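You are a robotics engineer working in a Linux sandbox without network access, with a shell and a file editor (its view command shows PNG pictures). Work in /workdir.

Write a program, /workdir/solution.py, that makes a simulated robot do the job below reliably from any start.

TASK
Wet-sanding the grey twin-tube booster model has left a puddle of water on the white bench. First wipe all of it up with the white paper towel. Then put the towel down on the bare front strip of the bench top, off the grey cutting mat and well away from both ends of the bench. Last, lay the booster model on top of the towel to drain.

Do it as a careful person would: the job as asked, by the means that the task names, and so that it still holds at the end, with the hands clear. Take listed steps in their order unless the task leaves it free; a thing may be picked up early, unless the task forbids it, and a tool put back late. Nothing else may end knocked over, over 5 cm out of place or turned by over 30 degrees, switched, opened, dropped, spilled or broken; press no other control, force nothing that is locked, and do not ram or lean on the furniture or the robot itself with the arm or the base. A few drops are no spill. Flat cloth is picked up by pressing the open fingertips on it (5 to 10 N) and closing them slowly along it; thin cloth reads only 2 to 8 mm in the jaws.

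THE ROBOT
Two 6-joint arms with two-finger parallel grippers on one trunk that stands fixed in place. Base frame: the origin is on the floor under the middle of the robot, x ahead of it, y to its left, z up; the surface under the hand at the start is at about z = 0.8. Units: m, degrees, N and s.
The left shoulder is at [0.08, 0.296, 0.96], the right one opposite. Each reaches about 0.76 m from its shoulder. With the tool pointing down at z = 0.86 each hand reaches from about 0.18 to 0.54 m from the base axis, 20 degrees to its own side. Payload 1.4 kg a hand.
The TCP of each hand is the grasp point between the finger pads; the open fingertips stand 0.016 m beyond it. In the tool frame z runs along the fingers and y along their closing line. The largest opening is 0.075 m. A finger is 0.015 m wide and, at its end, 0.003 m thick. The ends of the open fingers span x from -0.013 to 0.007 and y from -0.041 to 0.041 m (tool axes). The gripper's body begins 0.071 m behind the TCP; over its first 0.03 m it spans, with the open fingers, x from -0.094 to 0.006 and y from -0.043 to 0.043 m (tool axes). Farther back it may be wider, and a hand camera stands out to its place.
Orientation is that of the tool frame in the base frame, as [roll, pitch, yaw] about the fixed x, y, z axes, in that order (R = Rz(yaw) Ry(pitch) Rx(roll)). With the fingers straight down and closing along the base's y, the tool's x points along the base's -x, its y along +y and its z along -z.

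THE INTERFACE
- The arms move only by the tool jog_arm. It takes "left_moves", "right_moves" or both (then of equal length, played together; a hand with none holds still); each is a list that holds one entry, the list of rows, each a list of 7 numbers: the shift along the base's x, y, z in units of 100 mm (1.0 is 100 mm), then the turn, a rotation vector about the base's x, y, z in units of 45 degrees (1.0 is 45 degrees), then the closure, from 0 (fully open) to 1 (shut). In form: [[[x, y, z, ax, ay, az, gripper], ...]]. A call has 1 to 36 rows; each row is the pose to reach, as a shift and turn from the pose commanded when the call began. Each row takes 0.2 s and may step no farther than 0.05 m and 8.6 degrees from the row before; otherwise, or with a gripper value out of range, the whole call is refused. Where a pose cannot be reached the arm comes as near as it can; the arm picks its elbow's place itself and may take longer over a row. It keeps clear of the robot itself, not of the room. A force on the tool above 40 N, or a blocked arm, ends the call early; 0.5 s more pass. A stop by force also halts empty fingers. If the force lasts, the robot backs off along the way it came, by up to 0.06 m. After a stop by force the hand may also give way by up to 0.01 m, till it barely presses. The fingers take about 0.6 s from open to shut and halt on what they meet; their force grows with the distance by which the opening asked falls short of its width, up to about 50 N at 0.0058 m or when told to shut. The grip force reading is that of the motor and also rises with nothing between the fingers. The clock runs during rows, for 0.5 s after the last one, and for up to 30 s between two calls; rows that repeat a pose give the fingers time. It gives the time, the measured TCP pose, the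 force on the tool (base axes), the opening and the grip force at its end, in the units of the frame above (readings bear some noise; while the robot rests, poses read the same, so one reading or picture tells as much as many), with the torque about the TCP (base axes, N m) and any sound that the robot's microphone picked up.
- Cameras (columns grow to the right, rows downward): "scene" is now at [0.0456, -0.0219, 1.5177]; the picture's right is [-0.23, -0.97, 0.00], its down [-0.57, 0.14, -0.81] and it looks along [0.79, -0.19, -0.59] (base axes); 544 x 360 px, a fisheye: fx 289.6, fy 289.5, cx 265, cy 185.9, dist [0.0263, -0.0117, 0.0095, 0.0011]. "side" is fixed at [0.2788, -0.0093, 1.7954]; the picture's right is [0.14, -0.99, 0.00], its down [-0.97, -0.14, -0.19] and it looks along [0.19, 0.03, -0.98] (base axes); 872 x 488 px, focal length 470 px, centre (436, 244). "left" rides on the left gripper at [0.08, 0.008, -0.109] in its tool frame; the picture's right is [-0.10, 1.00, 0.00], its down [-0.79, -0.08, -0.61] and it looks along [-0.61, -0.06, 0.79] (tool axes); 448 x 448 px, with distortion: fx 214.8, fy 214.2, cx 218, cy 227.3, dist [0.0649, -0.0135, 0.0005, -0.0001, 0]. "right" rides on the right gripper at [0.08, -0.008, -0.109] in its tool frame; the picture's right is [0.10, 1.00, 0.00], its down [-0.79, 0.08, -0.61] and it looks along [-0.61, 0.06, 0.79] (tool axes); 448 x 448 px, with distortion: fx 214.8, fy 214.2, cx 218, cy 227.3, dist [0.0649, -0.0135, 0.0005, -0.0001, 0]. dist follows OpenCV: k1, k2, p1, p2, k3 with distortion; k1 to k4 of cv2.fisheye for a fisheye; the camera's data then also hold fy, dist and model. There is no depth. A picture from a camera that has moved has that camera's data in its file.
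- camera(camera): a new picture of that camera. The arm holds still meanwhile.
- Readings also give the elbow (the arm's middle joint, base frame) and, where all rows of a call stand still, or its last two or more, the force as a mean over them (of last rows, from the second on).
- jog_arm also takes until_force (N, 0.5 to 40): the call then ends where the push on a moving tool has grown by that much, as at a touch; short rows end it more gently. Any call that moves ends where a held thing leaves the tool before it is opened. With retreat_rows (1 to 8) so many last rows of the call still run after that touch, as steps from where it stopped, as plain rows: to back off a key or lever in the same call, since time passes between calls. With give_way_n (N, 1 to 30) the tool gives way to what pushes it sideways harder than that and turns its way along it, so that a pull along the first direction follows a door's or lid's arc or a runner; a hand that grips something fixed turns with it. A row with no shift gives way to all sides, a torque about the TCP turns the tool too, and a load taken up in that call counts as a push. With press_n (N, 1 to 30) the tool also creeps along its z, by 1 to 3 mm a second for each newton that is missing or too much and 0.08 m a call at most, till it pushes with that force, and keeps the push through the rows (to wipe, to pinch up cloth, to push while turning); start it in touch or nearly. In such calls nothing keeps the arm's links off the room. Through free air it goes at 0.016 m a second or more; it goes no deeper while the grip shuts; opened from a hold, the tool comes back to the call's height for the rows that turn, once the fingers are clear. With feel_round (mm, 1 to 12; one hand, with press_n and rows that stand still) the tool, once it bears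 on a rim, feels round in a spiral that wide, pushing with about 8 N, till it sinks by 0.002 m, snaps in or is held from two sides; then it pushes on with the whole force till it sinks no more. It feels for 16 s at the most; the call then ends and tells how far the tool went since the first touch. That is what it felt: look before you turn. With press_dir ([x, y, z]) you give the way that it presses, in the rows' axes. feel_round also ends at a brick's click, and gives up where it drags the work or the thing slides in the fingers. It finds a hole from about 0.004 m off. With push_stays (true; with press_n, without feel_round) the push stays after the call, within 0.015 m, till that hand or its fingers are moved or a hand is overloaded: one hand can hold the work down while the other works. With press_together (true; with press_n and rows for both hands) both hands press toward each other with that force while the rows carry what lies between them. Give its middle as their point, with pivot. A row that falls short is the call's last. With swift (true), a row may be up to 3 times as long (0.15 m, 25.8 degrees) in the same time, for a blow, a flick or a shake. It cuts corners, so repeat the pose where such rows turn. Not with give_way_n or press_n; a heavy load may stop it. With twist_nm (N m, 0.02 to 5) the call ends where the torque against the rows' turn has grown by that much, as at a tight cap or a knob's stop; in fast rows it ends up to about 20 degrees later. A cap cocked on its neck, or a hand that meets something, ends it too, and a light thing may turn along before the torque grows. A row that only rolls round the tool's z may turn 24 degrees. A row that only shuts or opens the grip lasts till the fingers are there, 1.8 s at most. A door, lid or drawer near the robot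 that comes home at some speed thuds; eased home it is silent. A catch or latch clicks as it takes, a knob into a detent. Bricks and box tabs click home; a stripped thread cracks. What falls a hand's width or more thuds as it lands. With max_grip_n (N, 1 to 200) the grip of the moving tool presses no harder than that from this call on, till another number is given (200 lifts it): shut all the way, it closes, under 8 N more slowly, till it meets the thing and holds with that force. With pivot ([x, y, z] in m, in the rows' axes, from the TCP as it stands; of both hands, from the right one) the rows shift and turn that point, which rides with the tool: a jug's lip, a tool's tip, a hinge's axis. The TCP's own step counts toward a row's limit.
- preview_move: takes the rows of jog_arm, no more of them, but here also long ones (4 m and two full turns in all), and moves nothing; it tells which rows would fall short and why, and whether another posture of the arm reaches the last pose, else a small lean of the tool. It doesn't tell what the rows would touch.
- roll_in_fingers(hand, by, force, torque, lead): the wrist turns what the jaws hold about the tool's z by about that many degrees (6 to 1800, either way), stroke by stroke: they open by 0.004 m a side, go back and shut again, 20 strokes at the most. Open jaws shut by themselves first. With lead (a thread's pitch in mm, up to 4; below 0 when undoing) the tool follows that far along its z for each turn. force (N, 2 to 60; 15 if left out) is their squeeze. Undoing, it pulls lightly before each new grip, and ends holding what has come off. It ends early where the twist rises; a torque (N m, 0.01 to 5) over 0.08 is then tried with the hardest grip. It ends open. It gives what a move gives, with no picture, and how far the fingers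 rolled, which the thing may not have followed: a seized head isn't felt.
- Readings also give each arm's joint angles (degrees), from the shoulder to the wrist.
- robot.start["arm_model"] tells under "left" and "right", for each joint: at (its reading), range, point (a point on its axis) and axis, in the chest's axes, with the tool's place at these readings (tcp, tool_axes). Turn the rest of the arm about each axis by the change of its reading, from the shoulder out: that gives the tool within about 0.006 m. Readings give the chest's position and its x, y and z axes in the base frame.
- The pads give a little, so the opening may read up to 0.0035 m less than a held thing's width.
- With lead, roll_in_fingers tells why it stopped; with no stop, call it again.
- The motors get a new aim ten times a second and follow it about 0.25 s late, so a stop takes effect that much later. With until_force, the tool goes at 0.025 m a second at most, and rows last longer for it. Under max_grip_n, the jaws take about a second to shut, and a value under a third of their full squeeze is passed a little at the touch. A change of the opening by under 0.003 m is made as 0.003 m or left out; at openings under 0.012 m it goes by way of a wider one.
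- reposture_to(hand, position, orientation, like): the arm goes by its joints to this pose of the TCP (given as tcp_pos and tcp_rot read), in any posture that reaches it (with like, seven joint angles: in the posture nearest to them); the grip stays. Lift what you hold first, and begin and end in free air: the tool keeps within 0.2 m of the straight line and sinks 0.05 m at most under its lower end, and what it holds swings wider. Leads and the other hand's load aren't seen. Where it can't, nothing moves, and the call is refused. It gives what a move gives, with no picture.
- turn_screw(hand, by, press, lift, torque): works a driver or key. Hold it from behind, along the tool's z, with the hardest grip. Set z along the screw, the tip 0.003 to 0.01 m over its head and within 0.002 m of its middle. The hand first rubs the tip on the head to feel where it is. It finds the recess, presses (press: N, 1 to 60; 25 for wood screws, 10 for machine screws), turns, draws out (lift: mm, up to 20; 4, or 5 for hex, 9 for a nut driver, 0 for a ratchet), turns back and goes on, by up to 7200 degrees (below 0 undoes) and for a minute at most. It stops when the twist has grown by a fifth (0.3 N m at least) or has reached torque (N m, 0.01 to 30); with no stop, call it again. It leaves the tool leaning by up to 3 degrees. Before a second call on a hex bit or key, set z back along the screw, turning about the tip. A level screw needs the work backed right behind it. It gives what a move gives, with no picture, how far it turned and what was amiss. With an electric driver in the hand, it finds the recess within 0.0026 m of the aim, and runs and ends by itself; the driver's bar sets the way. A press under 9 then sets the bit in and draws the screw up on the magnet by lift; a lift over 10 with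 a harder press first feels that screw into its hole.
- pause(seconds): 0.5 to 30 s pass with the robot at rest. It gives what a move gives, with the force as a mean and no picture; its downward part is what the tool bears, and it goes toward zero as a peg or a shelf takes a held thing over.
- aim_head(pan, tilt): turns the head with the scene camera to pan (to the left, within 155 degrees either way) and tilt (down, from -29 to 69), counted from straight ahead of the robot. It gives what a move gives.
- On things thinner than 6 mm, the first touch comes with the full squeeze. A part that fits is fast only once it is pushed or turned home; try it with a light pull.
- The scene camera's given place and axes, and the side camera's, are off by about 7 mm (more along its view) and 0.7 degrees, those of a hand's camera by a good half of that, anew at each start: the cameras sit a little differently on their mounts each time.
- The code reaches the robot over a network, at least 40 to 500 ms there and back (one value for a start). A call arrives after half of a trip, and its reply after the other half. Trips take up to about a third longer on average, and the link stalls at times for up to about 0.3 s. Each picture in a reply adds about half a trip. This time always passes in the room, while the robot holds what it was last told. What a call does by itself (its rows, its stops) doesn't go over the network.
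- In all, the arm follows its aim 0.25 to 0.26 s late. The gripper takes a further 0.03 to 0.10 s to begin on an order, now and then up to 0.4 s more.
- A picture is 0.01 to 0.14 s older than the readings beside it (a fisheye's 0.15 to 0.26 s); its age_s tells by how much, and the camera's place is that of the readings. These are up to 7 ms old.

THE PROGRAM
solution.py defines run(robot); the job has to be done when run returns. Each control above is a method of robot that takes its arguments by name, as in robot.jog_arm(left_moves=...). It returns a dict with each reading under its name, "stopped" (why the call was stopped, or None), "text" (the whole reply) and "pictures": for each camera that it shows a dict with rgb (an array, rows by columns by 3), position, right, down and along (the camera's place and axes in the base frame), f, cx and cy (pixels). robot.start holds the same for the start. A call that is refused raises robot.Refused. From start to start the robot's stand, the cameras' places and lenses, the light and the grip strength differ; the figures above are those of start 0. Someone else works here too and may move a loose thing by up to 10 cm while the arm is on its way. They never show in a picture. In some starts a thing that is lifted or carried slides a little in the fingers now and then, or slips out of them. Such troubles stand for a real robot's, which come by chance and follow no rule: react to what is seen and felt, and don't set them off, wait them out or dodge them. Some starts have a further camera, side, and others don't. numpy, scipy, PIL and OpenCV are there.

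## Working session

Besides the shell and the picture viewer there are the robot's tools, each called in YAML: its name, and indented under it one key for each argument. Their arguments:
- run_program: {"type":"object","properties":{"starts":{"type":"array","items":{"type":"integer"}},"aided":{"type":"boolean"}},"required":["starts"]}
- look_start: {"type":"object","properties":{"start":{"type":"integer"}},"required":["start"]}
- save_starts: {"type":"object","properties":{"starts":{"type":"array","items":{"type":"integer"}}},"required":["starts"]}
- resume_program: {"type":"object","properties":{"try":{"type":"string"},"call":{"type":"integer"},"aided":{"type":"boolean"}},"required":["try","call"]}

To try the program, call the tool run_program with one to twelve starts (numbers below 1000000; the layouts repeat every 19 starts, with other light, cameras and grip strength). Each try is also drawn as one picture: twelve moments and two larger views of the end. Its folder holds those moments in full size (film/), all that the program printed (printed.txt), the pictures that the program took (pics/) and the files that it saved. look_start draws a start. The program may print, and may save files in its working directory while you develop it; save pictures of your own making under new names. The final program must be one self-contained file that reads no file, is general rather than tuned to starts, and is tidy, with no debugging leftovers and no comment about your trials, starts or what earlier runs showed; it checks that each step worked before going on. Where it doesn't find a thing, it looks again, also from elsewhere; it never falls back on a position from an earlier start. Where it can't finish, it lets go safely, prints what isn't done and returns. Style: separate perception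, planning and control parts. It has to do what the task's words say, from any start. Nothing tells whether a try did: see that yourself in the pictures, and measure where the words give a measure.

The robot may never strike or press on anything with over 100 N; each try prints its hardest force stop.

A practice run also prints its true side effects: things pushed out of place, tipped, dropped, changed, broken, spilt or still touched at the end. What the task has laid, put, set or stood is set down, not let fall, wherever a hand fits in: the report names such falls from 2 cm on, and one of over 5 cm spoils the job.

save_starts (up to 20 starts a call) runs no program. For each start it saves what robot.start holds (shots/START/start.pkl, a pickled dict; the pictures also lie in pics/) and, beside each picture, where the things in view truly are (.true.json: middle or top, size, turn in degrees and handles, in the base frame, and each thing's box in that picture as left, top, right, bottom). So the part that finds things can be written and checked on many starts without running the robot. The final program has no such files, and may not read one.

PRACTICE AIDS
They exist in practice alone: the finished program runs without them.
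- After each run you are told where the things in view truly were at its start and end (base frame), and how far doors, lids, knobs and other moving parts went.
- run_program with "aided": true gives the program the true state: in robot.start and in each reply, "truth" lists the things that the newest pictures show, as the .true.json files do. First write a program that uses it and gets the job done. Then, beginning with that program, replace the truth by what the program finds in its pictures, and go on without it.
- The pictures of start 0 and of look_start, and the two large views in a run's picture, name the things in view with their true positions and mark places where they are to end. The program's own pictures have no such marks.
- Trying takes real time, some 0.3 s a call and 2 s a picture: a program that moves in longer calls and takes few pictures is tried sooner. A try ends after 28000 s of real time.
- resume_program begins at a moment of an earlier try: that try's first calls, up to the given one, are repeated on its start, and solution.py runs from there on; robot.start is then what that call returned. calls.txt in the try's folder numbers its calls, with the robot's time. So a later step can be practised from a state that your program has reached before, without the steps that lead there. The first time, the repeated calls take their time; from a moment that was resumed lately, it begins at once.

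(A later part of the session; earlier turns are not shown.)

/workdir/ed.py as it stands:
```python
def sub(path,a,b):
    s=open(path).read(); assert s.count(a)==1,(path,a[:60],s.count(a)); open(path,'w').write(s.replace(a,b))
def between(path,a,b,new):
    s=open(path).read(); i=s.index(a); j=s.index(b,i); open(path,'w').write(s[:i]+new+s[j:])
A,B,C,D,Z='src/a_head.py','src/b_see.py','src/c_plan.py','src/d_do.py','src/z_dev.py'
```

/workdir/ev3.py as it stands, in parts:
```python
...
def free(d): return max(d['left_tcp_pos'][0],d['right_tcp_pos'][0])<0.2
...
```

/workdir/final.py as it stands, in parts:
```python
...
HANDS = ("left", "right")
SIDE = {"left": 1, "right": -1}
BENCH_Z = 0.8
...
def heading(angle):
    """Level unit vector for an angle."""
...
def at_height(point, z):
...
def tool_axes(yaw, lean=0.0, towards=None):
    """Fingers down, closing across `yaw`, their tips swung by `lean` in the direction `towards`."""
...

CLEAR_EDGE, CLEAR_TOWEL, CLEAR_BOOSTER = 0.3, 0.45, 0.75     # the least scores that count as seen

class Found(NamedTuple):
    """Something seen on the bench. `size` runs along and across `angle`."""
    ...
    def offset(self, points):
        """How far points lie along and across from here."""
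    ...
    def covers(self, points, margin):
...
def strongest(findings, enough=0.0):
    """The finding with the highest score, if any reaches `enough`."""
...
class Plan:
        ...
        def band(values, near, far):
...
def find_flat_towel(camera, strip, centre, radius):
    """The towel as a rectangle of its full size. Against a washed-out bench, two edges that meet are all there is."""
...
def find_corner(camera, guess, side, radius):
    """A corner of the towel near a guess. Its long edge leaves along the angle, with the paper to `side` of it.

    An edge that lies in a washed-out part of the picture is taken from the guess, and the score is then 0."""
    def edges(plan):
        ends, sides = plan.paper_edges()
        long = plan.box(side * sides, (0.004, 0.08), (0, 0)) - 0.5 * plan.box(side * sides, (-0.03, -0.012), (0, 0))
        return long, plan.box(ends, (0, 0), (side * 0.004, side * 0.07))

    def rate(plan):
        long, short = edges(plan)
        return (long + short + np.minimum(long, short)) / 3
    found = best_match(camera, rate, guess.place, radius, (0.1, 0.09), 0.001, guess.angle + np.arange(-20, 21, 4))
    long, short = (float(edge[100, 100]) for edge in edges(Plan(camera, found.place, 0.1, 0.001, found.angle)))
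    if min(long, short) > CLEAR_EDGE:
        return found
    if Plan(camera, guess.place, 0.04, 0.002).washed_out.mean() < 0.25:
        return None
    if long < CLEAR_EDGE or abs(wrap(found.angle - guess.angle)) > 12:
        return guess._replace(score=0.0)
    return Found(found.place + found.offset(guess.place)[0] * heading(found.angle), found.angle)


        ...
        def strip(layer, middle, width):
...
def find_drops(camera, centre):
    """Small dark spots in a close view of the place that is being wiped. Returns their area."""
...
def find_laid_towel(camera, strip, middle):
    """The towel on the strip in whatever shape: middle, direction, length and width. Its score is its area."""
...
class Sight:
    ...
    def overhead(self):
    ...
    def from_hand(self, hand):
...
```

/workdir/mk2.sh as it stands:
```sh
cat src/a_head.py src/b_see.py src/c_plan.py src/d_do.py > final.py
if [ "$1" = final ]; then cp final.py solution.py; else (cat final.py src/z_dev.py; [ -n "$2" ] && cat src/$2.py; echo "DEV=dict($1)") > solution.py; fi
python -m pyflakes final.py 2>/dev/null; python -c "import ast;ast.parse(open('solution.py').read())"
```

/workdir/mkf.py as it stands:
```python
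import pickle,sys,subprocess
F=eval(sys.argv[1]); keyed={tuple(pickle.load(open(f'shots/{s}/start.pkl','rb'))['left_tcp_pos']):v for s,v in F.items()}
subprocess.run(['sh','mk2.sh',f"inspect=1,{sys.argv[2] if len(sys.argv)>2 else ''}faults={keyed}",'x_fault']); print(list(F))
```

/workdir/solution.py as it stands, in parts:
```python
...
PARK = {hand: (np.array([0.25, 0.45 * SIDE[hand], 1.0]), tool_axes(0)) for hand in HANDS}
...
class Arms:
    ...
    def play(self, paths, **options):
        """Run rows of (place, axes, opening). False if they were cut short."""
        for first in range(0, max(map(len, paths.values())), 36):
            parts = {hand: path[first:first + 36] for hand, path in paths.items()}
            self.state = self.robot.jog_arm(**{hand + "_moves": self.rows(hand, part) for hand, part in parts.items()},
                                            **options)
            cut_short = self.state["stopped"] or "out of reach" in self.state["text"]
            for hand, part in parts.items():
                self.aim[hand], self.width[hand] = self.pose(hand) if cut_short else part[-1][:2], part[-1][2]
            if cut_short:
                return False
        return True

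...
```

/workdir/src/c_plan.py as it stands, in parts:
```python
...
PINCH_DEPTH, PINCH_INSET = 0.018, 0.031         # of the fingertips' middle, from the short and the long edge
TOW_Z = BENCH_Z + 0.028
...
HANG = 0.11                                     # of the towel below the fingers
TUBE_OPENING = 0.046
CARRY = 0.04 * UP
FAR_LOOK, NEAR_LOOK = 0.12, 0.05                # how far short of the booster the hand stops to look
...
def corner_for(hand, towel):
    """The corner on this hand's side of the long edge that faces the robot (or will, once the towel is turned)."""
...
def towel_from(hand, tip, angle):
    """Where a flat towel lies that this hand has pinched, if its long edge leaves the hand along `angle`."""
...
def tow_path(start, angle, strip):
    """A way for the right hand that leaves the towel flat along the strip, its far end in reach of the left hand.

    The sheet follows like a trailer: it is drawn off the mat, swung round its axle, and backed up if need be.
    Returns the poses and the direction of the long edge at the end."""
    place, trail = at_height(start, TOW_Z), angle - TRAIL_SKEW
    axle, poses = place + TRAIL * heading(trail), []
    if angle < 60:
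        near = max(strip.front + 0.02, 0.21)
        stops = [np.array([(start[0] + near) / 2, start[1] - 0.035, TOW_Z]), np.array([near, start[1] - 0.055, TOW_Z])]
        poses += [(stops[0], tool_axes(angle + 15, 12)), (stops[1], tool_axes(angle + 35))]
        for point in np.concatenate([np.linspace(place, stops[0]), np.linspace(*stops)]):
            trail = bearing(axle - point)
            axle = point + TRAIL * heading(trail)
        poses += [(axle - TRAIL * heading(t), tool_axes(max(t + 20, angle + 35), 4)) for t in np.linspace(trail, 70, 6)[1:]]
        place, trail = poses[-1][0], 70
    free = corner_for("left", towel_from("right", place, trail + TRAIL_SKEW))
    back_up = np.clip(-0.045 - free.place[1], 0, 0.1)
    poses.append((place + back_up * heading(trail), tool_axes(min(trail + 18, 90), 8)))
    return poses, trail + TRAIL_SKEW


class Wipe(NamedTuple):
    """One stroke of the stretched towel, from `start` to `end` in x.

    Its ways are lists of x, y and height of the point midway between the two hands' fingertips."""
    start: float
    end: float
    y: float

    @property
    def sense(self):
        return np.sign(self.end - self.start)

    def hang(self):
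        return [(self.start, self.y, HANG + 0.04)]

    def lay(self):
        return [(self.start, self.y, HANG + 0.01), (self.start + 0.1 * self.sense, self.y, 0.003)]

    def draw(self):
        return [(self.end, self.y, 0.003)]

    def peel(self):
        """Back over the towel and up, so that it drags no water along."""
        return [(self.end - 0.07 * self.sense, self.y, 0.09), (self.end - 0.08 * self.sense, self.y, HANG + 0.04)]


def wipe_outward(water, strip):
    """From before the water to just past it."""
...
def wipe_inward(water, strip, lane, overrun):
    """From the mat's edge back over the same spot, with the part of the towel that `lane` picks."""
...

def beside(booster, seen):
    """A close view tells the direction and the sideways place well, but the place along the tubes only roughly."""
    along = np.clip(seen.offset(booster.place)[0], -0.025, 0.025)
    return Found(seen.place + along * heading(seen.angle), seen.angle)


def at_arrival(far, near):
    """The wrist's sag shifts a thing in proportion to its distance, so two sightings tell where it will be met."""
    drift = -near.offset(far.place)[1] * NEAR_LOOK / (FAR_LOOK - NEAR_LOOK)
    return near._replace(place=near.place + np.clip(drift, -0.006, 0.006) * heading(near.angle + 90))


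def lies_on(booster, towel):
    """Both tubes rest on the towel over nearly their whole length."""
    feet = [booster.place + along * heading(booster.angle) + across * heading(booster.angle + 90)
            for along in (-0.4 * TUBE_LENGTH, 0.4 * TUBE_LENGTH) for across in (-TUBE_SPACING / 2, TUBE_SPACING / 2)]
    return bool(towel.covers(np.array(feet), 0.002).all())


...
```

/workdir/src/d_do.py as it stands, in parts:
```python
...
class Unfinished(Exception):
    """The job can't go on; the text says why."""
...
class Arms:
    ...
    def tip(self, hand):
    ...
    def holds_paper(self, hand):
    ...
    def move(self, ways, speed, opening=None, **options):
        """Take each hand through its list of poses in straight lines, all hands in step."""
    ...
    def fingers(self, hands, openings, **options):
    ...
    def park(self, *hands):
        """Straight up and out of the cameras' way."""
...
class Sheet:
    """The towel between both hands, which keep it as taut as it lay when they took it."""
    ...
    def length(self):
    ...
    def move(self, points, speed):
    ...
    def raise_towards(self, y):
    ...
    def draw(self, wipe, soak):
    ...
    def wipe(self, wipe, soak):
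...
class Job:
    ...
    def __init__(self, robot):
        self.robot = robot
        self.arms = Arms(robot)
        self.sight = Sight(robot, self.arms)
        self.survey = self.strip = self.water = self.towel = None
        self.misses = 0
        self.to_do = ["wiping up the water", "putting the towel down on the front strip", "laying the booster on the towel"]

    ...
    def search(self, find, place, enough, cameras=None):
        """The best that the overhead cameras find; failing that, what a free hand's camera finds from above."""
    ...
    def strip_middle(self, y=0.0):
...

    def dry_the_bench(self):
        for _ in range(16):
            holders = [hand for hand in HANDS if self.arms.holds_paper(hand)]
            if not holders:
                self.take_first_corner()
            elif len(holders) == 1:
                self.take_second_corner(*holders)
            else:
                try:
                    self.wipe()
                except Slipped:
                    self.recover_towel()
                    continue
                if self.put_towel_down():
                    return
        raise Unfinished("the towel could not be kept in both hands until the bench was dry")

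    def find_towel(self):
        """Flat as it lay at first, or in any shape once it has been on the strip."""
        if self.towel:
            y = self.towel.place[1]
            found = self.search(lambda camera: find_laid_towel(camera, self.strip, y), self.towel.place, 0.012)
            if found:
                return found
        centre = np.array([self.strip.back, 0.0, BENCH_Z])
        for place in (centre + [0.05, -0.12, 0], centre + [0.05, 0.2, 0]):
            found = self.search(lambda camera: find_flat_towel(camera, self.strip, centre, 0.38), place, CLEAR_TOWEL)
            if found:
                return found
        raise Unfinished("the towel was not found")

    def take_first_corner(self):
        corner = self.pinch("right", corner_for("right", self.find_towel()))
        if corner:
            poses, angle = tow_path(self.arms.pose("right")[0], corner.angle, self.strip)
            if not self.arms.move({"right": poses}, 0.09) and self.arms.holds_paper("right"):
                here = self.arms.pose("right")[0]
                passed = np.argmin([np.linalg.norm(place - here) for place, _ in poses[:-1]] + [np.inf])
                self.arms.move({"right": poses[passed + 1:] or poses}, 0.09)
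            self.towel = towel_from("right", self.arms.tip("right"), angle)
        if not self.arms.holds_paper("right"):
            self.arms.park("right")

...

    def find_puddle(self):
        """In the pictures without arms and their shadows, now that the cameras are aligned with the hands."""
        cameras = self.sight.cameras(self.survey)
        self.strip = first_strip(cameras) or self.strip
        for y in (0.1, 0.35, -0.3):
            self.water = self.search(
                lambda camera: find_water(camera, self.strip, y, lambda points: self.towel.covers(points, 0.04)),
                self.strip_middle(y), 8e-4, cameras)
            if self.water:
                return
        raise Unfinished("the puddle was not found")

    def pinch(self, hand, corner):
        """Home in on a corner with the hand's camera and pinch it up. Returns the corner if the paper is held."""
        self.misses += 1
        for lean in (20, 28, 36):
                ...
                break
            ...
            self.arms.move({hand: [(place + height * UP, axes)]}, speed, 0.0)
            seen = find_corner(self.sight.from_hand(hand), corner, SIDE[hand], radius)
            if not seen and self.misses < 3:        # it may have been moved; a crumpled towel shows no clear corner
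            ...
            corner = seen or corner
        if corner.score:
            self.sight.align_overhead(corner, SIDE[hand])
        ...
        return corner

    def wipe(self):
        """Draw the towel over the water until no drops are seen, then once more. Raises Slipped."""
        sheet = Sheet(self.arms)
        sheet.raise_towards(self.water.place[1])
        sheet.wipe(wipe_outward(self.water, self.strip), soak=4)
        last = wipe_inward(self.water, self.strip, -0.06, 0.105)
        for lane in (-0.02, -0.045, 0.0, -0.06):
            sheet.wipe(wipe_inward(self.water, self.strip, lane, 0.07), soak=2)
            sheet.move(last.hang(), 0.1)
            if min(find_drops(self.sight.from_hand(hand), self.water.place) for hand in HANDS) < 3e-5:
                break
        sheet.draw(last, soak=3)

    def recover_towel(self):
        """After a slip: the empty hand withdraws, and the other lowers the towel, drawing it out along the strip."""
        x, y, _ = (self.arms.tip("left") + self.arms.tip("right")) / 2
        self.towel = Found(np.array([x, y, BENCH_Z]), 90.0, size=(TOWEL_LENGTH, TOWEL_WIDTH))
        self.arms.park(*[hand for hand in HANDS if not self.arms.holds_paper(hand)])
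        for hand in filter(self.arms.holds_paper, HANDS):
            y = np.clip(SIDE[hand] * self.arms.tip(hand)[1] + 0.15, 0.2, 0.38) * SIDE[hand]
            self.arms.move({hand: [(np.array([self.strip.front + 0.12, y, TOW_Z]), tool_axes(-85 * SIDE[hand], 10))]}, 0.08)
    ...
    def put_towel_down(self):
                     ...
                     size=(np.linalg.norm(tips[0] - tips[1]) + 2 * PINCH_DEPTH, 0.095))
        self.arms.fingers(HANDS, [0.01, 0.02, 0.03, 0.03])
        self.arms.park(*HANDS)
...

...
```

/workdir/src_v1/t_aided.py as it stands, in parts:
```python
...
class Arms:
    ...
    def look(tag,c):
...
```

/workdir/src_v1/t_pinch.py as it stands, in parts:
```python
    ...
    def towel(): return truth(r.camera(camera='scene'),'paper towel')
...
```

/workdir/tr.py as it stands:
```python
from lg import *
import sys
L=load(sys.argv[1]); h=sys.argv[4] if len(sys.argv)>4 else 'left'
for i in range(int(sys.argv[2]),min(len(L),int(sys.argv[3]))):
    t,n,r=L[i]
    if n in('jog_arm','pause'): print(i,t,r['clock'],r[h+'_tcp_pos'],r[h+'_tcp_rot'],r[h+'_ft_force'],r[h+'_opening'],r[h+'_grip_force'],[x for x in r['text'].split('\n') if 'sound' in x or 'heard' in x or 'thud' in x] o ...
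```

```bash
cd /workdir && python - <<'E'
from ed import *
sub(B,"CLEAR_EDGE, CLEAR_TOWEL, CLEAR_BOOSTER = 0.3, 0.45, 0.75     # the least scores that count as seen",
      "CLEAR_EDGE, CLEAR_CORNER, CLEAR_TOWEL, CLEAR_BOOSTER = 0.3, 0.6, 0.45, 0.8      # the least scores that count as seen")
sub(B,"    if min(long, short) > CLEAR_EDGE:\n","    if min(long, short) > CLEAR_EDGE and found.score > CLEAR_CORNER:\n")
between(C,"def beside","def at_arrival",'''def beside(booster, seen):
    """A close view tells the direction and the sideways place; along its length the booster stays where it was."""
    return Found(seen.place + seen.offset(booster.place)[0] * heading(seen.angle), seen.angle)


''')
sub(C,"back_up = np.clip(-0.045 - free.place[1], 0, 0.1)","back_up = np.clip(-0.045 - free.place[1], 0, 0.06)")
sub(C,"TUBE_OPENING = 0.046\n","BAND_LENGTH, BAND_WIDTH = 0.25, 0.07            # of a towel that has hung from one hand\nTUBE_OPENING = 0.046\n")
sub(C,"class Wipe(NamedTuple):",'''def band_path(hand, strip):
    """Up until the towel hangs free from this hand, then down and sideways, which lays it straight along the strip."""
    return [(np.array([strip.front + 0.13, y * SIDE[hand], z]), tool_axes(-85 * SIDE[hand], lean))
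            for y, z, lean in ((0.0, BENCH_Z + 0.3, 30), (0.22, TOW_Z, 10), (0.29, TOW_Z, 10))]


def band_from(hand, tip):
    return Found(at_height(tip - [0, SIDE[hand] * BAND_LENGTH / 2, 0], BENCH_Z), 90.0, size=(BAND_LENGTH, BAND_WIDTH))


def towel_between(tips, flat):
    """Where the towel lies at the end of an inward stroke: it trails behind the fingertips."""
    width = 0.095 if flat else 0.055
    return Found(at_height(np.mean(tips, axis=0) + [width / 2 - 0.002, 0, 0], BENCH_Z), 90.0,
                 size=(np.linalg.norm(tips[0] - tips[1]) + 2 * PINCH_DEPTH, width))


class Wipe(NamedTuple):''')
sub(C,'''    """Both tubes rest on the towel over nearly their whole length."""''','''    """Both tubes rest on the towel over nearly their whole length, or squarely on one that is crumpled up small."""''')
sub(C,"return bool(towel.covers(np.array(feet), 0.002).all())","return bool(towel._replace(size=np.maximum(towel.size, booster.size)).covers(np.array(feet), 0.002).all())")
sub(D,"        self.misses = 0\n        self.to_do","        self.flat = True            # the towel still has its shape, with corners to be seen\n        self.misses = 0\n        self.to_do")
between(D,"    def dry_the_bench","    def find_puddle",'''    def dry_the_bench(self):
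        for _ in range(14):
            holders = [hand for hand in HANDS if self.arms.holds_paper(hand)]
            if not holders:
                self.take_first_corner()
            elif len(holders) == 1:
                self.take_second_corner(*holders)
            elif self.wipe() and self.put_towel_down():
                return
            else:
                self.flat = False
            self.arms.park(*[hand for hand in HANDS if not self.arms.holds_paper(hand)])
        raise Unfinished("the towel could not be kept in both hands until the bench was dry")

    def find_towel(self):
        """Flat as it lay at first or, once it has been handled, as a band of any shape on the strip."""
        middle = np.array([self.strip.back, 0.0, BENCH_Z])
        for y in (-0.12, 0.2) if self.flat else ():
            found = self.search(lambda camera: find_flat_towel(camera, self.strip, middle, 0.38),
                                middle + [0.05, y, 0], CLEAR_TOWEL)
            if found:
                return found
        for y in (0.1, -0.2) if self.towel else ():
            found = self.search(lambda camera: find_laid_towel(camera, self.strip, y), self.strip_middle(y), 0.004)
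            if found:
                self.flat = False
                return found._replace(size=(found.size[0], BAND_WIDTH))
        raise Unfinished("the towel was not found")

    def take_first_corner(self):
        """Pinch the towel with the right hand and tow it onto the strip."""
        corner = self.pinch("right", corner_for("right", self.find_towel()))
        if corner and self.flat:
            poses, angle = tow_path(self.arms.pose("right")[0], corner.angle, self.strip)
            for pose in poses if not self.arms.move({"right": poses}, 0.09) else ():
                pass
            self.towel = towel_from("right", self.arms.tip("right"), angle)

    def take_second_corner(self, holder):
        """Pinch the far end with the free hand. A towel that has lost its shape is first laid out as a band."""
        hand = HANDS[1 - HANDS.index(holder)]
        if not self.water:
            self.find_puddle()
        self.flat &= self.misses < 3
        if self.flat:
            guess = corner_for(hand, self.towel)
            seen = strongest(find_corner(camera, guess, SIDE[hand], 0.07) for camera in self.sight.overhead())
            self.pinch(hand, (seen or guess)._replace(score=0.0))
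        elif self.arms.move({holder: band_path(holder, self.strip)}, 0.08):
            self.pinch(hand, corner_for(hand, band_from(holder, self.arms.tip(holder))))

''')
sub(D,'''            for pose in poses if not self.arms.move({"right": poses}, 0.09) else ():
                pass
''','''            if not self.arms.move({"right": poses}, 0.09) and self.arms.holds_paper("right"):
                here = self.arms.pose("right")[0]
                passed = np.argmin([np.linalg.norm(place - here) for place, _ in poses[:-1]] + [np.inf])
                self.arms.move({"right": poses[passed + 1:] or poses}, 0.09)
''')
between(D,"            seen = find_corner(self.sight.from_hand(hand), corner, SIDE[hand], radius)","        if corner.score:",'''            if self.flat:
                seen = find_corner(self.sight.from_hand(hand), corner, SIDE[hand], radius)
                if not seen and self.misses < 3:        # it may have been moved
                    return None
                corner = seen or corner
''')
between(D,"    def wipe(self):\n","        self.arms.fingers(HANDS, [0.01, 0.02",'''    def wipe(self):
        """Draw the towel over the water until no drops are seen, then once more. False if a hand lost it."""
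        sheet, last = Sheet(self.arms), wipe_inward(self.water, self.strip, -0.06, 0.105)
        try:
            sheet.raise_towards(self.water.place[1])
            sheet.wipe(wipe_outward(self.water, self.strip), soak=4)
            for lane in (-0.02, -0.045, 0.0, -0.06):
                sheet.wipe(wipe_inward(self.water, self.strip, lane, 0.07), soak=2)
                sheet.move(last.hang(), 0.1)
                if min(find_drops(self.sight.from_hand(hand), self.water.place) for hand in HANDS) < 3e-5:
                    break
            sheet.draw(last, soak=3)
        except Slipped:
            return False
        return True

    def put_towel_down(self):
        """Let go where the last stroke ended, and look. True if no water is left."""
        felt = towel_between([self.arms.tip(hand) for hand in HANDS], self.flat)
''')
sub(Z," recover_towel "," ")
E
grep -n "def park" -A 12 src/d_do.py
```

```text
88:    def park(self, *hands):
89-        """Straight up and out of the cameras' way."""
90-        rise = {hand: [(at_height(self.aim[hand][0], max(self.aim[hand][0][2], BENCH_Z + 0.09)), self.aim[hand][1])]
91-                for hand in hands}
92-        if any(self.pose(hand)[0][2] < BENCH_Z + 0.07 for hand in hands):
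93-            self.move(rise, 0.12)
94-        for _ in range(2):
95-            if self.move({hand: [PARK[hand]] for hand in hands}, 0.22):
96-                break
97-
98-    def level_fingers(self, hand, press):
99-        """Roll a pressing hand until the torque says that both fingertips bear the load."""
100-        place, axes = self.aim[hand]
```

```bash
cd /workdir && python - <<'E'
from ed import *
sub(D,'''        elif self.arms.move({holder: band_path(holder, self.strip)}, 0.08):
            self.pinch(hand, corner_for(hand, band_from(holder, self.arms.tip(holder))))
''','''            return
        for pose in band_path(holder, self.strip):
            self.arms.move({holder: [pose]}, 0.08)
        if self.arms.holds_paper(holder):
            self.pinch(hand, corner_for(hand, band_from(holder, self.arms.tip(holder))))
''')
sub(D,'''        """Straight up and out of the cameras' way."""
''','''        """Straight up and out of the cameras' way."""
        hands = [hand for hand in hands if not np.allclose(self.aim[hand][0], PARK[hand][0])]
''')
sub(D,"max(map(len, paths.values())), 36)","max(map(len, paths.values()), default=0), 36)")
E
python mkf.py "{100:'sheet 6 left',101:'sheet 4 right',102:'tow 2',103:'sheet 6 left right',104:'fake -0.05 0.07 0.04 0.055',105:'sheet 3 left',107:'sheet 1 right'}" && tail -1 solution.py
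```

```text
[100, 101, 102, 103, 104, 105, 107]
DEV=dict(inspect=1,faults={(0.3306, 0.2164, 0.9905): 'sheet 6 left', (0.3518, 0.2494, 0.9902): 'sheet 4 right', (0.2964, 0.1517, 0.9905): 'tow 2', (0.3001, 0.1437, 1.0161): 'sheet 6 left right', (0.2936, 0.1596, 0.9903): 'fake -0.05 0.07 0.04 0.055', (0.2519, 0.1031, 1.0234): 'sheet 3 left', (0.3244, 0.2658, 0.9888): 'sheet 1 right'})
```

run_program:
  starts: [100,101,102,103,105,107]

```text
start 100: the program ran to its end; ended at 247 s after 96 calls; force stops 0; side effects: none; picture: runs/045_start100/film.png
truly, at the start (base frame, m): paper towel middle [0.61, -0.11, 0.802], its own corners [[0.475, -0.196, 0.803], [0.754, -0.179, 0.803], [0.745, -0.024, 0.802], [0.466, -0.041, 0.803]], 100% lying open; bench front top [0.345, 0.0, 0.8], turned -90.0 degrees; twin booster model middle [0.603, 0.096, 0.818], turned -126.0 degrees; unpainted model wing middle [0.55, 0.425, 0.802], turned -95.0 degrees; black clamp handle middle [0.625, 0.355, 0.807], turned to -0.0 degrees (shut 0.0, open 40.0); spring clamp middle [0.637, 0.367, 0.807], turned -52.0 degrees; flat sandpaper middle [0.656, 0.351, 0.8], its own corners [[0.629, 0.366, 0.8], [0.651, 0.321, 0.8], [0.682, 0.336, 0.8], [0.66, 0.381, 0.8]], 100% lying open; stirring stick middle [0.515, 0.52, 0.801], turned -87.0 degrees; curled sandpaper middle [0.66, 0.073, 0.804], its own corners [[0.66, 0.102, 0.802], [0.634, 0.062, 0.802], [0.661, 0.044, 0.802], [0.687, 0.085, 0.802]], 100% lying open; display base middle [0.58, -0.275, 0.81], turned -90.0 degrees; cutting mat middle [0.672, 0.051, 0.801], turned -90.0 degrees
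truly, at the end (base frame, m): paper towel middle [0.298, 0.073, 0.801], its own corners [[0.351, -0.028, 0.8], [0.289, 0.167, 0.801], [0.322, 0.183, 0.8], [0.259, -0.042, 0.8]], 27% lying open; bench front top [0.345, 0.0, 0.8], turned -90.0 degrees; twin booster model middle [0.294, 0.082, 0.817], turned -94.0 degrees; stirring stick middle [0.515, 0.52, 0.801], turned -87.0 degrees; unpainted model wing middle [0.55, 0.425, 0.802], turned -95.0 degrees; vice jaw middle [0.282, -0.79, 0.85], slid to 0.0 (shut 0.0, open 0.08); booth fan switch middle [0.604, -0.486, 0.831], turned to -13.0 degrees (shut -13.0, open 13.0); coarse sanding stick middle [0.575, 0.57, 0.804], turned -93.0 degrees; round brush middle [0.601, -0.394, 0.804], turned 4.0 degrees; fine brush middle [0.61, -0.427, 0.804], turned 7.0 degrees; wide brush middle [0.593, -0.367, 0.804], turned 1.0 degrees; paint shaker cord middle [0.466, 0.754, 0.807]; display base middle [0.58, -0.275, 0.81], turned -90.0 degrees; paint shaker plug middle [0.35, 0.853, 0.88], turned 0.0 degrees; black clamp handle middle [0.625, 0.355, 0.807], turned to -0.0 degrees (shut 0.0, open 40.0); spring clamp middle [0.637, 0.367, 0.807], turned -52.0 degrees
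truly, parts that move: black clamp handle turns from 0 (shut) to 40 (open) degrees: -0 at the start, -0 to -0 on the way, -0 at the end; vice jaw slides from 0 (shut) to 80 (open) mm: 0 at the start, 0 to 0 on the way, 0 at the end; vice screw bar turns from 0 (shut) to 200 (open) degrees: 0 at the start, 0 to 0 on the way, 0 at the end; booth fan switch turns from -13 (shut) to 13 (open) degrees: -13 at the start, -13 to -13 on the way, -13 at the end; shaker switch turns from -13 (shut) to 13 (open) degrees: -13 at the start, -13 to -13 on the way, -13 at the end; booth light switch turns from -13 (shut) to 13 (open) degrees: -13 at the start, -13 to -13 on the way, -13 at the end
fault sheet 6 left
Done.
{'pinch': 3, 'pinch_up': 3, 'level_fingers': 3, 'take_second_corner': 2, 'wipe': 2} cuts 0 real 855

start 101: the program ran to its end; ended at 446 s after 207 calls; force stops 0; side effects: none; picture: runs/045_start101/film.png
truly, at the start (base frame, m): paper towel middle [0.61, -0.06, 0.802], its own corners [[0.475, -0.146, 0.803], [0.754, -0.129, 0.803], [0.745, 0.026, 0.802], [0.466, 0.009, 0.803]], 100% lying open; bench front top [0.345, 0.05, 0.8], turned -90.0 degrees; twin booster model middle [0.603, 0.146, 0.818], turned -126.0 degrees; unpainted model wing middle [0.55, 0.475, 0.802], turned -95.0 degrees; black clamp handle middle [0.625, 0.405, 0.807], turned to -0.0 degrees (shut 0.0, open 40.0); spring clamp middle [0.637, 0.417, 0.807], turned -52.0 degrees; curled sandpaper middle [0.66, 0.123, 0.804], its own corners [[0.66, 0.152, 0.802], [0.634, 0.112, 0.802], [0.661, 0.094, 0.802], [0.687, 0.135, 0.802]], 100% lying open; flat sandpaper middle [0.656, 0.401, 0.8], its own corners [[0.629, 0.416, 0.8], [0.651, 0.371, 0.8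], [0.682, 0.386, 0.8], [0.66, 0.431, 0.8]], 100% lying open; display base middle [0.58, -0.225, 0.81], turned -90.0 degrees; cutting mat middle [0.672, 0.101, 0.801], turned -90.0 degrees; stirring stick middle [0.515, 0.57, 0.801], turned -87.0 degrees; primer jar lid middle [0.778, 0.286, 0.853], turned -73.0 degrees
truly, at the end (base frame, m): paper towel middle [0.341, 0.192, 0.802], its own corners [[0.335, 0.073, 0.8], [0.361, 0.229, 0.8], [0.329, 0.293, 0.8], [0.338, 0.092, 0.805]], 15% lying open; bench front top [0.345, 0.05, 0.8], turned -90.0 degrees; twin booster model middle [0.603, 0.146, 0.818], turned -126.0 degrees; vice jaw middle [0.282, -0.74, 0.85], slid to 0.0 (shut 0.0, open 0.08); vice screw bar middle [0.195, -0.74, 0.846], turned to 0.0 degrees (shut 0.0, open 200.0); stirring stick middle [0.515, 0.57, 0.801], turned -87.0 degrees; unpainted model wing middle [0.55, 0.475, 0.802], turned -95.0 degrees; booth fan switch middle [0.604, -0.436, 0.831], turned to -13.0 degrees (shut -13.0, open 13.0); booth light switch middle [0.604, -0.464, 0.831], turned to -13.0 degrees (shut -13.0, open 13.0); fine brush middle [0.61, -0.377, 0.804], turned 7.0 degrees; round brush middle [0.601, -0.344, 0.804], turned 4.0 degrees; coarse sanding stick middle [0.575, 0.62, 0.804], turned -93.0 degrees; wide brush middle [0.593, -0.317, 0.804], turned 1.0 degrees; black clamp handle middle [0.625, 0.405, 0.807], turned to -0.0 degrees (shut 0.0, open 40.0); spring clamp middle [0.637, 0.417, 0.807], turned -52.0 degrees; display base middle [0.58, -0.225, 0.81], turned -90.0 degrees
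truly, parts that move: black clamp handle turns from 0 (shut) to 40 (open) degrees: -0 at the start, -0 to -0 on the way, -0 at the end; vice jaw slides from 0 (shut) to 80 (open) mm: 0 at the start, 0 to 0 on the way, 0 at the end; vice screw bar turns from 0 (shut) to 200 (open) degrees: 0 at the start, 0 to 0 on the way, 0 at the end; booth fan switch turns from -13 (shut) to 13 (open) degrees: -13 at the start, -13 to -13 on the way, -13 at the end; booth light switch turns from -13 (shut) to 13 (open) degrees: -13 at the start, -13 to -13 on the way, -13 at the end; shaker switch turns from -13 (shut) to 13 (open) degrees: -13 at the start, -13 to -13 on the way, -13 at the end
fault sheet 4 right
Stopped: the towel could not be kept in both hands until the bench was dry
Not done: wiping up the water; putting the towel down on the front strip; laying the booster on the towel
{'pinch': 13, 'pinch_up': 13, 'level_fingers': 13, 'take_second_corner': 12} cuts 1 real 1970

start 102: the program ran to its end; ended at 263 s after 191 calls; force stops 0; side effects: paper towel was laid on the spill, not wiped over it; picture: runs/045_start102/film.png
truly, at the start (base frame, m): paper towel middle [0.61, -0.16, 0.802], its own corners [[0.475, -0.246, 0.803], [0.754, -0.229, 0.803], [0.745, -0.074, 0.802], [0.466, -0.091, 0.803]], 100% lying open; bench front top [0.345, -0.05, 0.8], turned -90.0 degrees; twin booster model middle [0.603, 0.046, 0.818], turned -126.0 degrees; display base middle [0.58, -0.325, 0.81], turned -90.0 degrees; unpainted model wing middle [0.55, 0.375, 0.802], turned -95.0 degrees; black clamp handle middle [0.625, 0.305, 0.807], turned to -0.0 degrees (shut 0.0, open 40.0); curled sandpaper middle [0.66, 0.023, 0.804], its own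 corners [[0.66, 0.052, 0.802], [0.634, 0.012, 0.802], [0.661, -0.006, 0.802], [0.687, 0.035, 0.802]], 100% lying open; spring clamp middle [0.637, 0.317, 0.807], turned -52.0 degrees; cutting mat middle [0.672, 0.001, 0.801], turned -90.0 degrees; stirring stick middle [0.515, 0.47, 0.801], turned -87.0 degrees; flat sandpaper middle [0.656, 0.301, 0.8], its own corners [[0.629, 0.316, 0.8], [0.651, 0.271, 0.8], [0.682, 0.286, 0.8], [0.66, 0.331, 0.8]], 100% lying open
truly, at the end (base frame, m): paper towel middle [0.37, -0.203, 0.803], its own corners [[0.417, -0.351, 0.804], [0.46, -0.075, 0.801], [0.306, -0.059, 0.8], [0.317, -0.324, 0.806]], 90% lying open; bench front top [0.345, -0.05, 0.8], turned -90.0 degrees; twin booster model middle [0.603, 0.046, 0.818], turned -126.0 degrees; stirring stick middle [0.515, 0.47, 0.801], turned -87.0 degrees; unpainted model wing middle [0.55, 0.375, 0.802], turned -95.0 degrees; paint shaker plug middle [0.35, 0.803, 0.88], turned 0.0 degrees; coarse sanding stick middle [0.575, 0.52, 0.804], turned -93.0 degrees; paint shaker cord middle [0.466, 0.704, 0.807]; wide brush middle [0.593, -0.417, 0.804], turned 1.0 degrees; round brush middle [0.601, -0.444, 0.804], turned 4.0 degrees; booth fan switch middle [0.604, -0.536, 0.831], turned to -13.0 degrees (shut -13.0, open 13.0); display base middle [0.58, -0.325, 0.81], turned -90.0 degrees; shaker switch middle [0.598, 0.566, 0.832], turned to -13.0 degrees (shut -13.0, open 13.0); fine brush middle [0.61, -0.477, 0.804], turned 7.0 degrees; booth light switch middle [0.604, -0.564, 0.831], turned to -13.0 degrees (shut -13.0, open 13.0); vice jaw middle [0.282, -0.84, 0.85], slid to 0.0 (shut 0.0, open 0.08)
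truly, parts that move: black clamp handle turns from 0 (shut) to 40 (open) degrees: -0 at the start, -0 to -0 on the way, -0 at the end; shaker switch turns from -13 (shut) to 13 (open) degrees: -13 at the start, -13 to -13 on the way, -13 at the end; booth fan switch turns from -13 (shut) to 13 (open) degrees: -13 at the start, -13 to -13 on the way, -13 at the end; booth light switch turns from -13 (shut) to 13 (open) degrees: -13 at the start, -13 to -13 on the way, -13 at the end; vice jaw slides from 0 (shut) to 80 (open) mm: 0 at the start, 0 to 0 on the way, 0 at the end
fault tow 2
Stopped: the towel could not be kept in both hands until the bench was dry
Not done: wiping up the water; putting the towel down on the front strip; laying the booster on the towel
{'take_first_corner': 14, 'pinch': 14, 'pinch_up': 12, 'level_fingers': 12} cuts 51 real 365

start 103: the program ran to its end; ended at 520 s after 243 calls; force stops 0; side effects: none; picture: runs/045_start103/film.png
truly, at the start (base frame, m): paper towel middle [0.61, -0.11, 0.802], its own corners [[0.475, -0.196, 0.803], [0.754, -0.179, 0.803], [0.745, -0.024, 0.802], [0.466, -0.041, 0.803]], 100% lying open; bench front top [0.345, 0.0, 0.8], turned -90.0 degrees; twin booster model middle [0.603, 0.097, 0.818], turned -126.0 degrees; display base middle [0.58, -0.275, 0.81], turned -90.0 degrees; curled sandpaper middle [0.66, 0.073, 0.804], its own corners [[0.66, 0.102, 0.802], [0.634, 0.062, 0.802], [0.661, 0.045, 0.802], [0.687, 0.085, 0.802]], 100% lying open; unpainted model wing middle [0.55, 0.425, 0.802], turned -95.0 degrees; cutting mat middle [0.672, 0.051, 0.801], turned -90.0 degrees; black clamp handle middle [0.625, 0.355, 0.807], turned to -0.0 degrees (shut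 0.0, open 40.0)
truly, at the end (base frame, m): paper towel middle [0.332, -0.263, 0.805], its own corners [[0.31, -0.32, 0.802], [0.32, -0.204, 0.803], [0.346, -0.198, 0.812], [0.346, -0.283, 0.808]], 14% lying open; bench front top [0.345, 0.0, 0.8], turned -90.0 degrees; twin booster model middle [0.603, 0.097, 0.818], turned -126.0 degrees; stirring stick middle [0.515, 0.52, 0.801], turned -87.0 degrees; unpainted model wing middle [0.55, 0.425, 0.802], turned -95.0 degrees; vice jaw middle [0.282, -0.79, 0.85], slid to 0.0 (shut 0.0, open 0.08); vice screw bar middle [0.195, -0.79, 0.846], turned to 0.0 degrees (shut 0.0, open 200.0); booth fan switch middle [0.604, -0.486, 0.831], turned to -13.0 degrees (shut -13.0, open 13.0); coarse sanding stick middle [0.575, 0.57, 0.804], turned -93.0 degrees; booth light switch middle [0.604, -0.514, 0.831], turned to -13.0 degrees (shut -13.0, open 13.0); round brush middle [0.601, -0.394, 0.804], turned 4.0 degrees; fine brush middle [0.61, -0.427, 0.804], turned 7.0 degrees; wide brush middle [0.593, -0.366, 0.804], turned 1.0 degrees; display base middle [0.58, -0.275, 0.81], turned -90.0 degrees; shaker switch middle [0.598, 0.616, 0.832], turned to -13.0 degrees (shut -13.0, open 13.0); paint shaker cord middle [0.466, 0.754, 0.807]
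truly, parts that move: black clamp handle turns from 0 (shut) to 40 (open) degrees: -0 at the start, -0 to -0 on the way, -0 at the end; vice jaw slides from 0 (shut) to 80 (open) mm: 0 at the start, 0 to 0 on the way, 0 at the end; vice screw bar turns from 0 (shut) to 200 (open) degrees: 0 at the start, 0 to 0 on the way, 0 at the end; booth fan switch turns from -13 (shut) to 13 (open) degrees: -13 at the start, -13 to -13 on the way, -13 at the end; booth light switch turns from -13 (shut) to 13 (open) degrees: -13 at the start, -13 to -13 on the way, -13 at the end; shaker switch turns from -13 (shut) to 13 (open) degrees: -13 at the start, -13 to -13 on the way, -13 at the end
fault sheet 6 left right
Stopped: the towel could not be kept in both hands until the bench was dry
Not done: wiping up the water; putting the towel down on the front strip; laying the booster on the towel
{'take_first_corner': 2, 'pinch': 13, 'pinch_up': 13, 'level_fingers': 13, 'take_second_corner': 11} cuts 0 real 4181

start 105: the program ran to its end; ended at 260 s after 118 calls; force stops 0; side effects: none; picture: runs/045_start105/film.png
truly, at the start (base frame, m): paper towel middle [0.61, -0.16, 0.802], its own corners [[0.475, -0.246, 0.803], [0.754, -0.229, 0.803], [0.745, -0.074, 0.802], [0.466, -0.091, 0.803]], 100% lying open; bench front top [0.345, -0.05, 0.8], turned -90.0 degrees; twin booster model middle [0.603, 0.046, 0.818], turned -126.0 degrees; display base middle [0.58, -0.325, 0.81], turned -90.0 degrees; curled sandpaper middle [0.66, 0.023, 0.804], its own corners [[0.66, 0.052, 0.802], [0.634, 0.012, 0.802], [0.661, -0.006, 0.802], [0.687, 0.035, 0.802]], 100% lying open; cutting mat middle [0.672, 0.001, 0.801], turned -90.0 degrees;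 wide brush middle [0.593, -0.417, 0.804], turned 1.0 degrees
truly, at the end (base frame, m): paper towel middle [0.29, 0.024, 0.802], its own corners [[0.34, -0.075, 0.8], [0.303, 0.149, 0.815], [0.26, 0.146, 0.811], [0.269, -0.109, 0.804]], 31% lying open; bench front top [0.345, -0.05, 0.8], turned -90.0 degrees; twin booster model middle [0.289, 0.011, 0.817], turned -93.0 degrees; stirring stick middle [0.515, 0.47, 0.801], turned -87.0 degrees; unpainted model wing middle [0.55, 0.375, 0.802], turned -95.0 degrees; paint shaker plug middle [0.35, 0.803, 0.88], turned 0.0 degrees; paint shaker cord middle [0.466, 0.704, 0.807]; coarse sanding stick middle [0.575, 0.52, 0.804], turned -93.0 degrees; wide brush middle [0.593, -0.417, 0.804], turned 1.0 degrees; display base middle [0.58, -0.325, 0.81], turned -90.0 degrees; round brush middle [0.601, -0.444, 0.804], turned 4.0 degrees; booth fan switch middle [0.604, -0.536, 0.831], turned to -13.0 degrees (shut -13.0, open 13.0); fine brush middle [0.61, -0.477, 0.804], turned 7.0 degrees; booth light switch middle [0.604, -0.564, 0.831], turned to -13.0 degrees (shut -13.0, open 13.0); vice jaw middle [0.282, -0.84, 0.85], slid to 0.0 (shut 0.0, open 0.08); black clamp handle middle [0.625, 0.305, 0.807], turned to -0.0 degrees (shut 0.0, open 40.0)
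truly, parts that move: booth fan switch turns from -13 (shut) to 13 (open) degrees: -13 at the start, -13 to -13 on the way, -13 at the end; vice jaw slides from 0 (shut) to 80 (open) mm: 0 at the start, 0 to 0 on the way, 0 at the end; vice screw bar turns from 0 (shut) to 200 (open) degrees: 0 at the start, 0 to 0 on the way, 0 at the end; black clamp handle turns from 0 (shut) to 40 (open) degrees: -0 at the start, -0 to -0 on the way, -0 at the end; shaker switch turns from -13 (shut) to 13 (open) degrees: -13 at the start, -13 to -13 on the way, -13 at the end; booth light switch turns from -13 (shut) to 13 (open) degrees: -13 at the start, -13 to -13 on the way, -13 at the end
fault sheet 3 left
Done.
{'pinch': 3, 'pinch_up': 3, 'level_fingers': 3, 'take_second_corner': 2, 'wipe': 2, 'grasp': 2, 'set_down': 2, 'release': 2} cuts 1 real 1091

start 107: the program ran to its end; ended at 175 s after 94 calls; force stops 0; side effects: twin booster model was let fall 4 cm into its place; picture: runs/045_start107/film.png
truly, at the start (base frame, m): paper towel middle [0.61, -0.06, 0.802], its own corners [[0.475, -0.146, 0.803], [0.754, -0.129, 0.803], [0.745, 0.026, 0.802], [0.466, 0.009, 0.803]], 100% lying open; bench front top [0.345, 0.05, 0.8], turned -90.0 degrees; twin booster model middle [0.603, 0.147, 0.818], turned -126.0 degrees; unpainted model wing middle [0.55, 0.475, 0.802], turned -95.0 degrees; black clamp handle middle [0.625, 0.405, 0.807], turned to -0.0 degrees (shut 0.0, open 40.0); display base middle [0.58, -0.225, 0.81], turned -90.0 degrees; spring clamp middle [0.637, 0.417, 0.807], turned -52.0 degrees; flat sandpaper middle [0.656, 0.401, 0.8], its own corners [[0.629, 0.416, 0.8], [0.651, 0.371, 0.8], [0.682, 0.387, 0.8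], [0.66, 0.431, 0.8]], 100% lying open; stirring stick middle [0.515, 0.57, 0.801], turned -87.0 degrees; curled sandpaper middle [0.66, 0.123, 0.804], its own corners [[0.66, 0.152, 0.802], [0.634, 0.112, 0.802], [0.661, 0.095, 0.802], [0.687, 0.135, 0.802]], 100% lying open; cutting mat middle [0.672, 0.101, 0.801], turned -90.0 degrees; wide brush middle [0.593, -0.316, 0.804], turned 1.0 degrees
truly, at the end (base frame, m): paper towel middle [0.324, 0.102, 0.802], its own corners [[0.271, -0.013, 0.8], [0.385, 0.148, 0.8], [0.293, 0.238, 0.8], [0.328, 0.041, 0.803]], 35% lying open; bench front top [0.345, 0.05, 0.8], turned -90.0 degrees; twin booster model middle [0.345, 0.12, 0.817], turned -98.0 degrees; vice jaw middle [0.282, -0.74, 0.85], slid to 0.0 (shut 0.0, open 0.08); stirring stick middle [0.515, 0.57, 0.801], turned -87.0 degrees; unpainted model wing middle [0.55, 0.475, 0.802], turned -95.0 degrees; booth fan switch middle [0.604, -0.436, 0.831], turned to -13.0 degrees (shut -13.0, open 13.0); booth light switch middle [0.604, -0.464, 0.831], turned to -13.0 degrees (shut -13.0, open 13.0); fine brush middle [0.61, -0.377, 0.804], turned 7.0 degrees; round brush middle [0.601, -0.344, 0.804], turned 4.0 degrees; wide brush middle [0.593, -0.316, 0.804], turned 1.0 degrees; coarse sanding stick middle [0.575, 0.62, 0.804], turned -93.0 degrees; black clamp handle middle [0.625, 0.405, 0.807], turned to -0.0 degrees (shut 0.0, open 40.0); display base middle [0.58, -0.225, 0.81], turned -90.0 degrees; spring clamp middle [0.637, 0.417, 0.807], turned -52.0 degrees; shaker switch middle [0.598, 0.666, 0.832], turned to -13.0 degrees (shut -13.0, open 13.0)
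truly, parts that move: black clamp handle turns from 0 (shut) to 40 (open) degrees: -0 at the start, -0 to -0 on the way, -0 at the end; vice jaw slides from 0 (shut) to 80 (open) mm: 0 at the start, 0 to 0 on the way, 0 at the end; vice screw bar turns from 0 (shut) to 200 (open) degrees: 0 at the start, 0 to 0 on the way, 0 at the end; booth fan switch turns from -13 (shut) to 13 (open) degrees: -13 at the start, -13 to -13 on the way, -13 at the end; booth light switch turns from -13 (shut) to 13 (open) degrees: -13 at the start, -13 to -13 on the way, -13 at the end; shaker switch turns from -13 (shut) to 13 (open) degrees: -13 at the start, -13 to -13 on the way, -13 at the end
fault sheet 1 right
Done.
{'pinch': 3, 'pinch_up': 3, 'level_fingers': 3, 'take_second_corner': 2, 'wipe': 2} cuts 3 real 909
```

```bash
cd /workdir; cut -c1-220 runs/045_start107/notes.txt | tail -42; python tr.py 045_start107 80 95; echo; cut -c1-220 runs/045_start102/notes.txt | sed -n '12,45p'
```

```text
24 33.3 pinch find_corner hand (0.293,-0.013) a-83 s0.938 []
26 34.7 pinch find_corner hand (0.299,-0.009) a-84 s0.804 []
26 34.7 pinch find_corner scene (0.312,-0.027) a-86 s0.921 []
26 34.7 pinch find_corner side (0.312,-0.016) a-87 s0.966 []
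28 39.1 level_fingers -> left None
30 43.6 pinch_up -> left True
30 43.6 pinch -> left (0.299,-0.009) a-84 s0.804 []
30 43.6 take_second_corner -> right None
31 46.2 wipe FAULT right
34 50.5 wipe ->  False
45 73.2 level_fingers -> right None
47 82.5 pinch_up -> right True
47 82.5 pinch -> right (0.303,0.044) a90 s0 []
47 82.5 take_second_corner -> left None
60 123.5 wipe find_drops hand 0.0
61 123.5 wipe find_drops hand 0.0
64 138.2 wipe ->  True
69 144.1 put_towel_down find_laid_towel scene (0.323,0.121) a81 s0.00961 [0.211 0.055]
69 144.1 put_towel_down find_laid_towel side (0.323,0.131) a83 s0.0122 [0.219 0.068]
69 144.1 put_towel_down find_water scene None
69 144.1 put_towel_down find_water side None
69 144.1 put_towel_down ->  True
69 144.1 put_towel_down shifts {'scene': array([-13.,  18.,   0.]), 'side': array([-12.,   7.,   0.])} towel (0.323,0.131) a83 s0.0122 [0.219 0.068]
74 148.8 move_booster find_booster scene (0.602,0.164) a52 s0.891 [0.222 0.074]
74 148.8 move_booster find_booster side (0.596,0.167) a54 s0.933 [0.222 0.074]
74 148.8 move_booster find_moved_towel scene None
74 148.8 move_booster find_moved_towel side None
79 152.8 grasp find_booster hand (0.616,0.164) a61 s0.986 [0.222 0.074]
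81 154.5 grasp find_booster hand (0.596,0.134) a64 s0.993 [0.222 0.074]
83 157.6 grasp find_booster hand (0.619,0.186) a65 s0.997 [0.222 0.074]
83 157.6 grasp miss 0.0031 -0.0006
85 161.7 grasp ->  (0.607,0.161) a65 s0 []
87 166.6 set_down CUT None ['left hand out of reach, approached as far as the arm can: row 14 (row 14: joint 6 at its end (1 is at the shoulder); short by 0.015 m and 2.0 degrees)']
88 167.6 set_down CUT None ['left hand out of reach, approached as far as the arm can: row 2 (row 2: joint 6 at its end (1 is at the shoulder); short by 0.006 m and 1.0 degrees)']
89 168.3 set_down ->  True
91 171.3 release CUT None ['left hand out of reach, approached as far as the arm can: row 3 (row 3: joint 6 at its end (1 is at the shoulder); short by 0.012 m and 0.0 degrees)']
92 174.6 release ->  None
94 174.6 move_booster find_booster scene (0.340,0.133) a83 s0.905 [0.222 0.074]
94 174.6 move_booster find_booster side (0.339,0.135) a82 s0.929 [0.222 0.074]
94 174.6 move_booster find_moved_towel scene None
94 174.6 move_booster find_moved_towel side None
94 174.6 move_booster ->  None
80 grasp 154.5 [0.5751, 0.182, 0.8745] [-159.8, 0.0, -119.1] [-3.0, 0.4, 1.2] 0.0459 0.2 
82 grasp 157.6 [0.5844, 0.1722, 0.8237] [-159.6, -0.1, -116.2] [-9.5, 1.3, 3.0] 0.0459 0.1 
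84 grasp 158.7 [0.5841, 0.1727, 0.8245] [-159.6, 0.0, -116.1] [5.1, -1.4, 0.4] 0.0459 0.1 
85 grasp 161.7 [0.5854, 0.172, 0.8242] [-159.2, 0.1, -116.1] [4.9, 0.3, 0.6] 0.0304 12.0 
86 set_down 163.2 [0.5773, 0.1727, 0.856] [-161.4, -0.5, -116.1] [-0.3, 1.1, -2.5] 0.0301 9.1 
87 set_down 166.6 [0.3315, 0.1359, 0.8643] [-160.4, 0.0, -90.4] [5.4, -1.7, -0.7] 0.0301 9.1 
88 set_down 167.6 [0.3267, 0.1385, 0.859] [-161.0, 0.3, -90.3] [2.4, -0.7, -0.6] 0.0301 8.8 
89 set_down 168.3 [0.3266, 0.1385, 0.859] [-161.0, 0.3, -90.3] [3.3, -0.1, -0.1] 0.0301 9.4 
90 release 170.1 [0.3281, 0.1384, 0.8597] [-160.8, 0.1, -90.2] [2.1, -1.9, 0.0] 0.0418 0.1 
91 release 171.3 [0.3212, 0.1403, 0.8798] [-160.6, -0.1, -90.3] [0.0, 0.0, -1.3] 0.0418 0.1 
92 release 174.6 [0.2502, 0.4465, 1.0023] [-179.3, -0.2, -179.9] [-4.1, -5.4, -4.6] 0.0418 0.1 

19 28.4 pinch -> right (0.468,-0.091) a5 s0.963 []
20 32.5 take_first_corner FAULT right
23 37.7 take_first_corner ->  None
27 41.0 take_first_corner find_flat_towel scene (0.331,-0.168) a24 s0.376 [0.28  0.155]
27 41.0 take_first_corner find_flat_towel side (0.333,-0.163) a22 s0.581 [0.28  0.155]
30 46.1 pinch find_corner hand None
30 46.1 pinch -> right None
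30 46.1 take_first_corner ->  None
33 49.1 take_first_corner find_flat_towel scene (0.379,-0.147) a25 s0.439 [0.28  0.155]
33 49.1 take_first_corner find_flat_towel side (0.333,-0.163) a22 s0.581 [0.28  0.155]
36 54.3 pinch find_corner hand None
36 54.3 pinch -> right None
36 54.3 take_first_corner ->  None
39 57.2 take_first_corner find_flat_towel scene (0.379,-0.147) a25 s0.428 [0.28  0.155]
39 57.2 take_first_corner find_flat_towel side (0.333,-0.163) a22 s0.571 [0.28  0.155]
42 62.4 pinch find_corner hand (0.194,-0.193) a14 s0.623 []
43 64.3 pinch CUT None ["right hand out of reach, approached as far as the arm can: row 2 (row 2: the arm would meet the robot's body; short by 0.003 m and 0.0 degrees)"]
44 64.3 pinch find_corner hand (0.184,-0.196) a11 s0.781 []
44 64.3 pinch find_corner scene (0.211,-0.210) a26 s0.662 []
44 64.3 pinch find_corner side None
45 66.6 pinch_up CUT None ["right hand out of reach, approached as far as the arm can: row 1 (row 1: the arm would meet the robot's body; short by 0.016 m and 2.0 degrees)"]
46 67.7 pinch_up CUT None ["right hand out of reach, approached as far as the arm can: row 1 (row 1: the arm would meet the robot's body; short by 0.0 m and 0.0 degrees)"]
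46 67.7 level_fingers -> right None
47 69.2 pinch_up CUT None ["right hand out of reach, approached as far as the arm can: row 2 (row 2: the arm would meet the robot's body; short by 0.0 m and 0.0 degrees)"]
48 70.8 pinch_up -> right False
48 70.8 pinch -> right None
48 70.8 take_first_corner ->  None
51 73.1 take_first_corner find_flat_towel scene (0.314,-0.163) a24 s0.38 [0.28  0.155]
51 73.1 take_first_corner find_flat_towel side (0.333,-0.163) a22 s0.574 [0.28  0.155]
54 78.5 pinch find_corner hand (0.185,-0.195) a11 s0.65 []
55 80.3 pinch CUT None ["right hand out of reach, approached as far as the arm can: row 2 (row 2: the arm would meet the robot's body; short by 0.014 m and 2.0 degrees)"]
56 80.3 pinch find_corner hand (0.186,-0.195) a12 s0.782 []
56 80.3 pinch find_corner scene (0.211,-0.209) a26 s0.676 []
56 80.3 pinch find_corner side None
```

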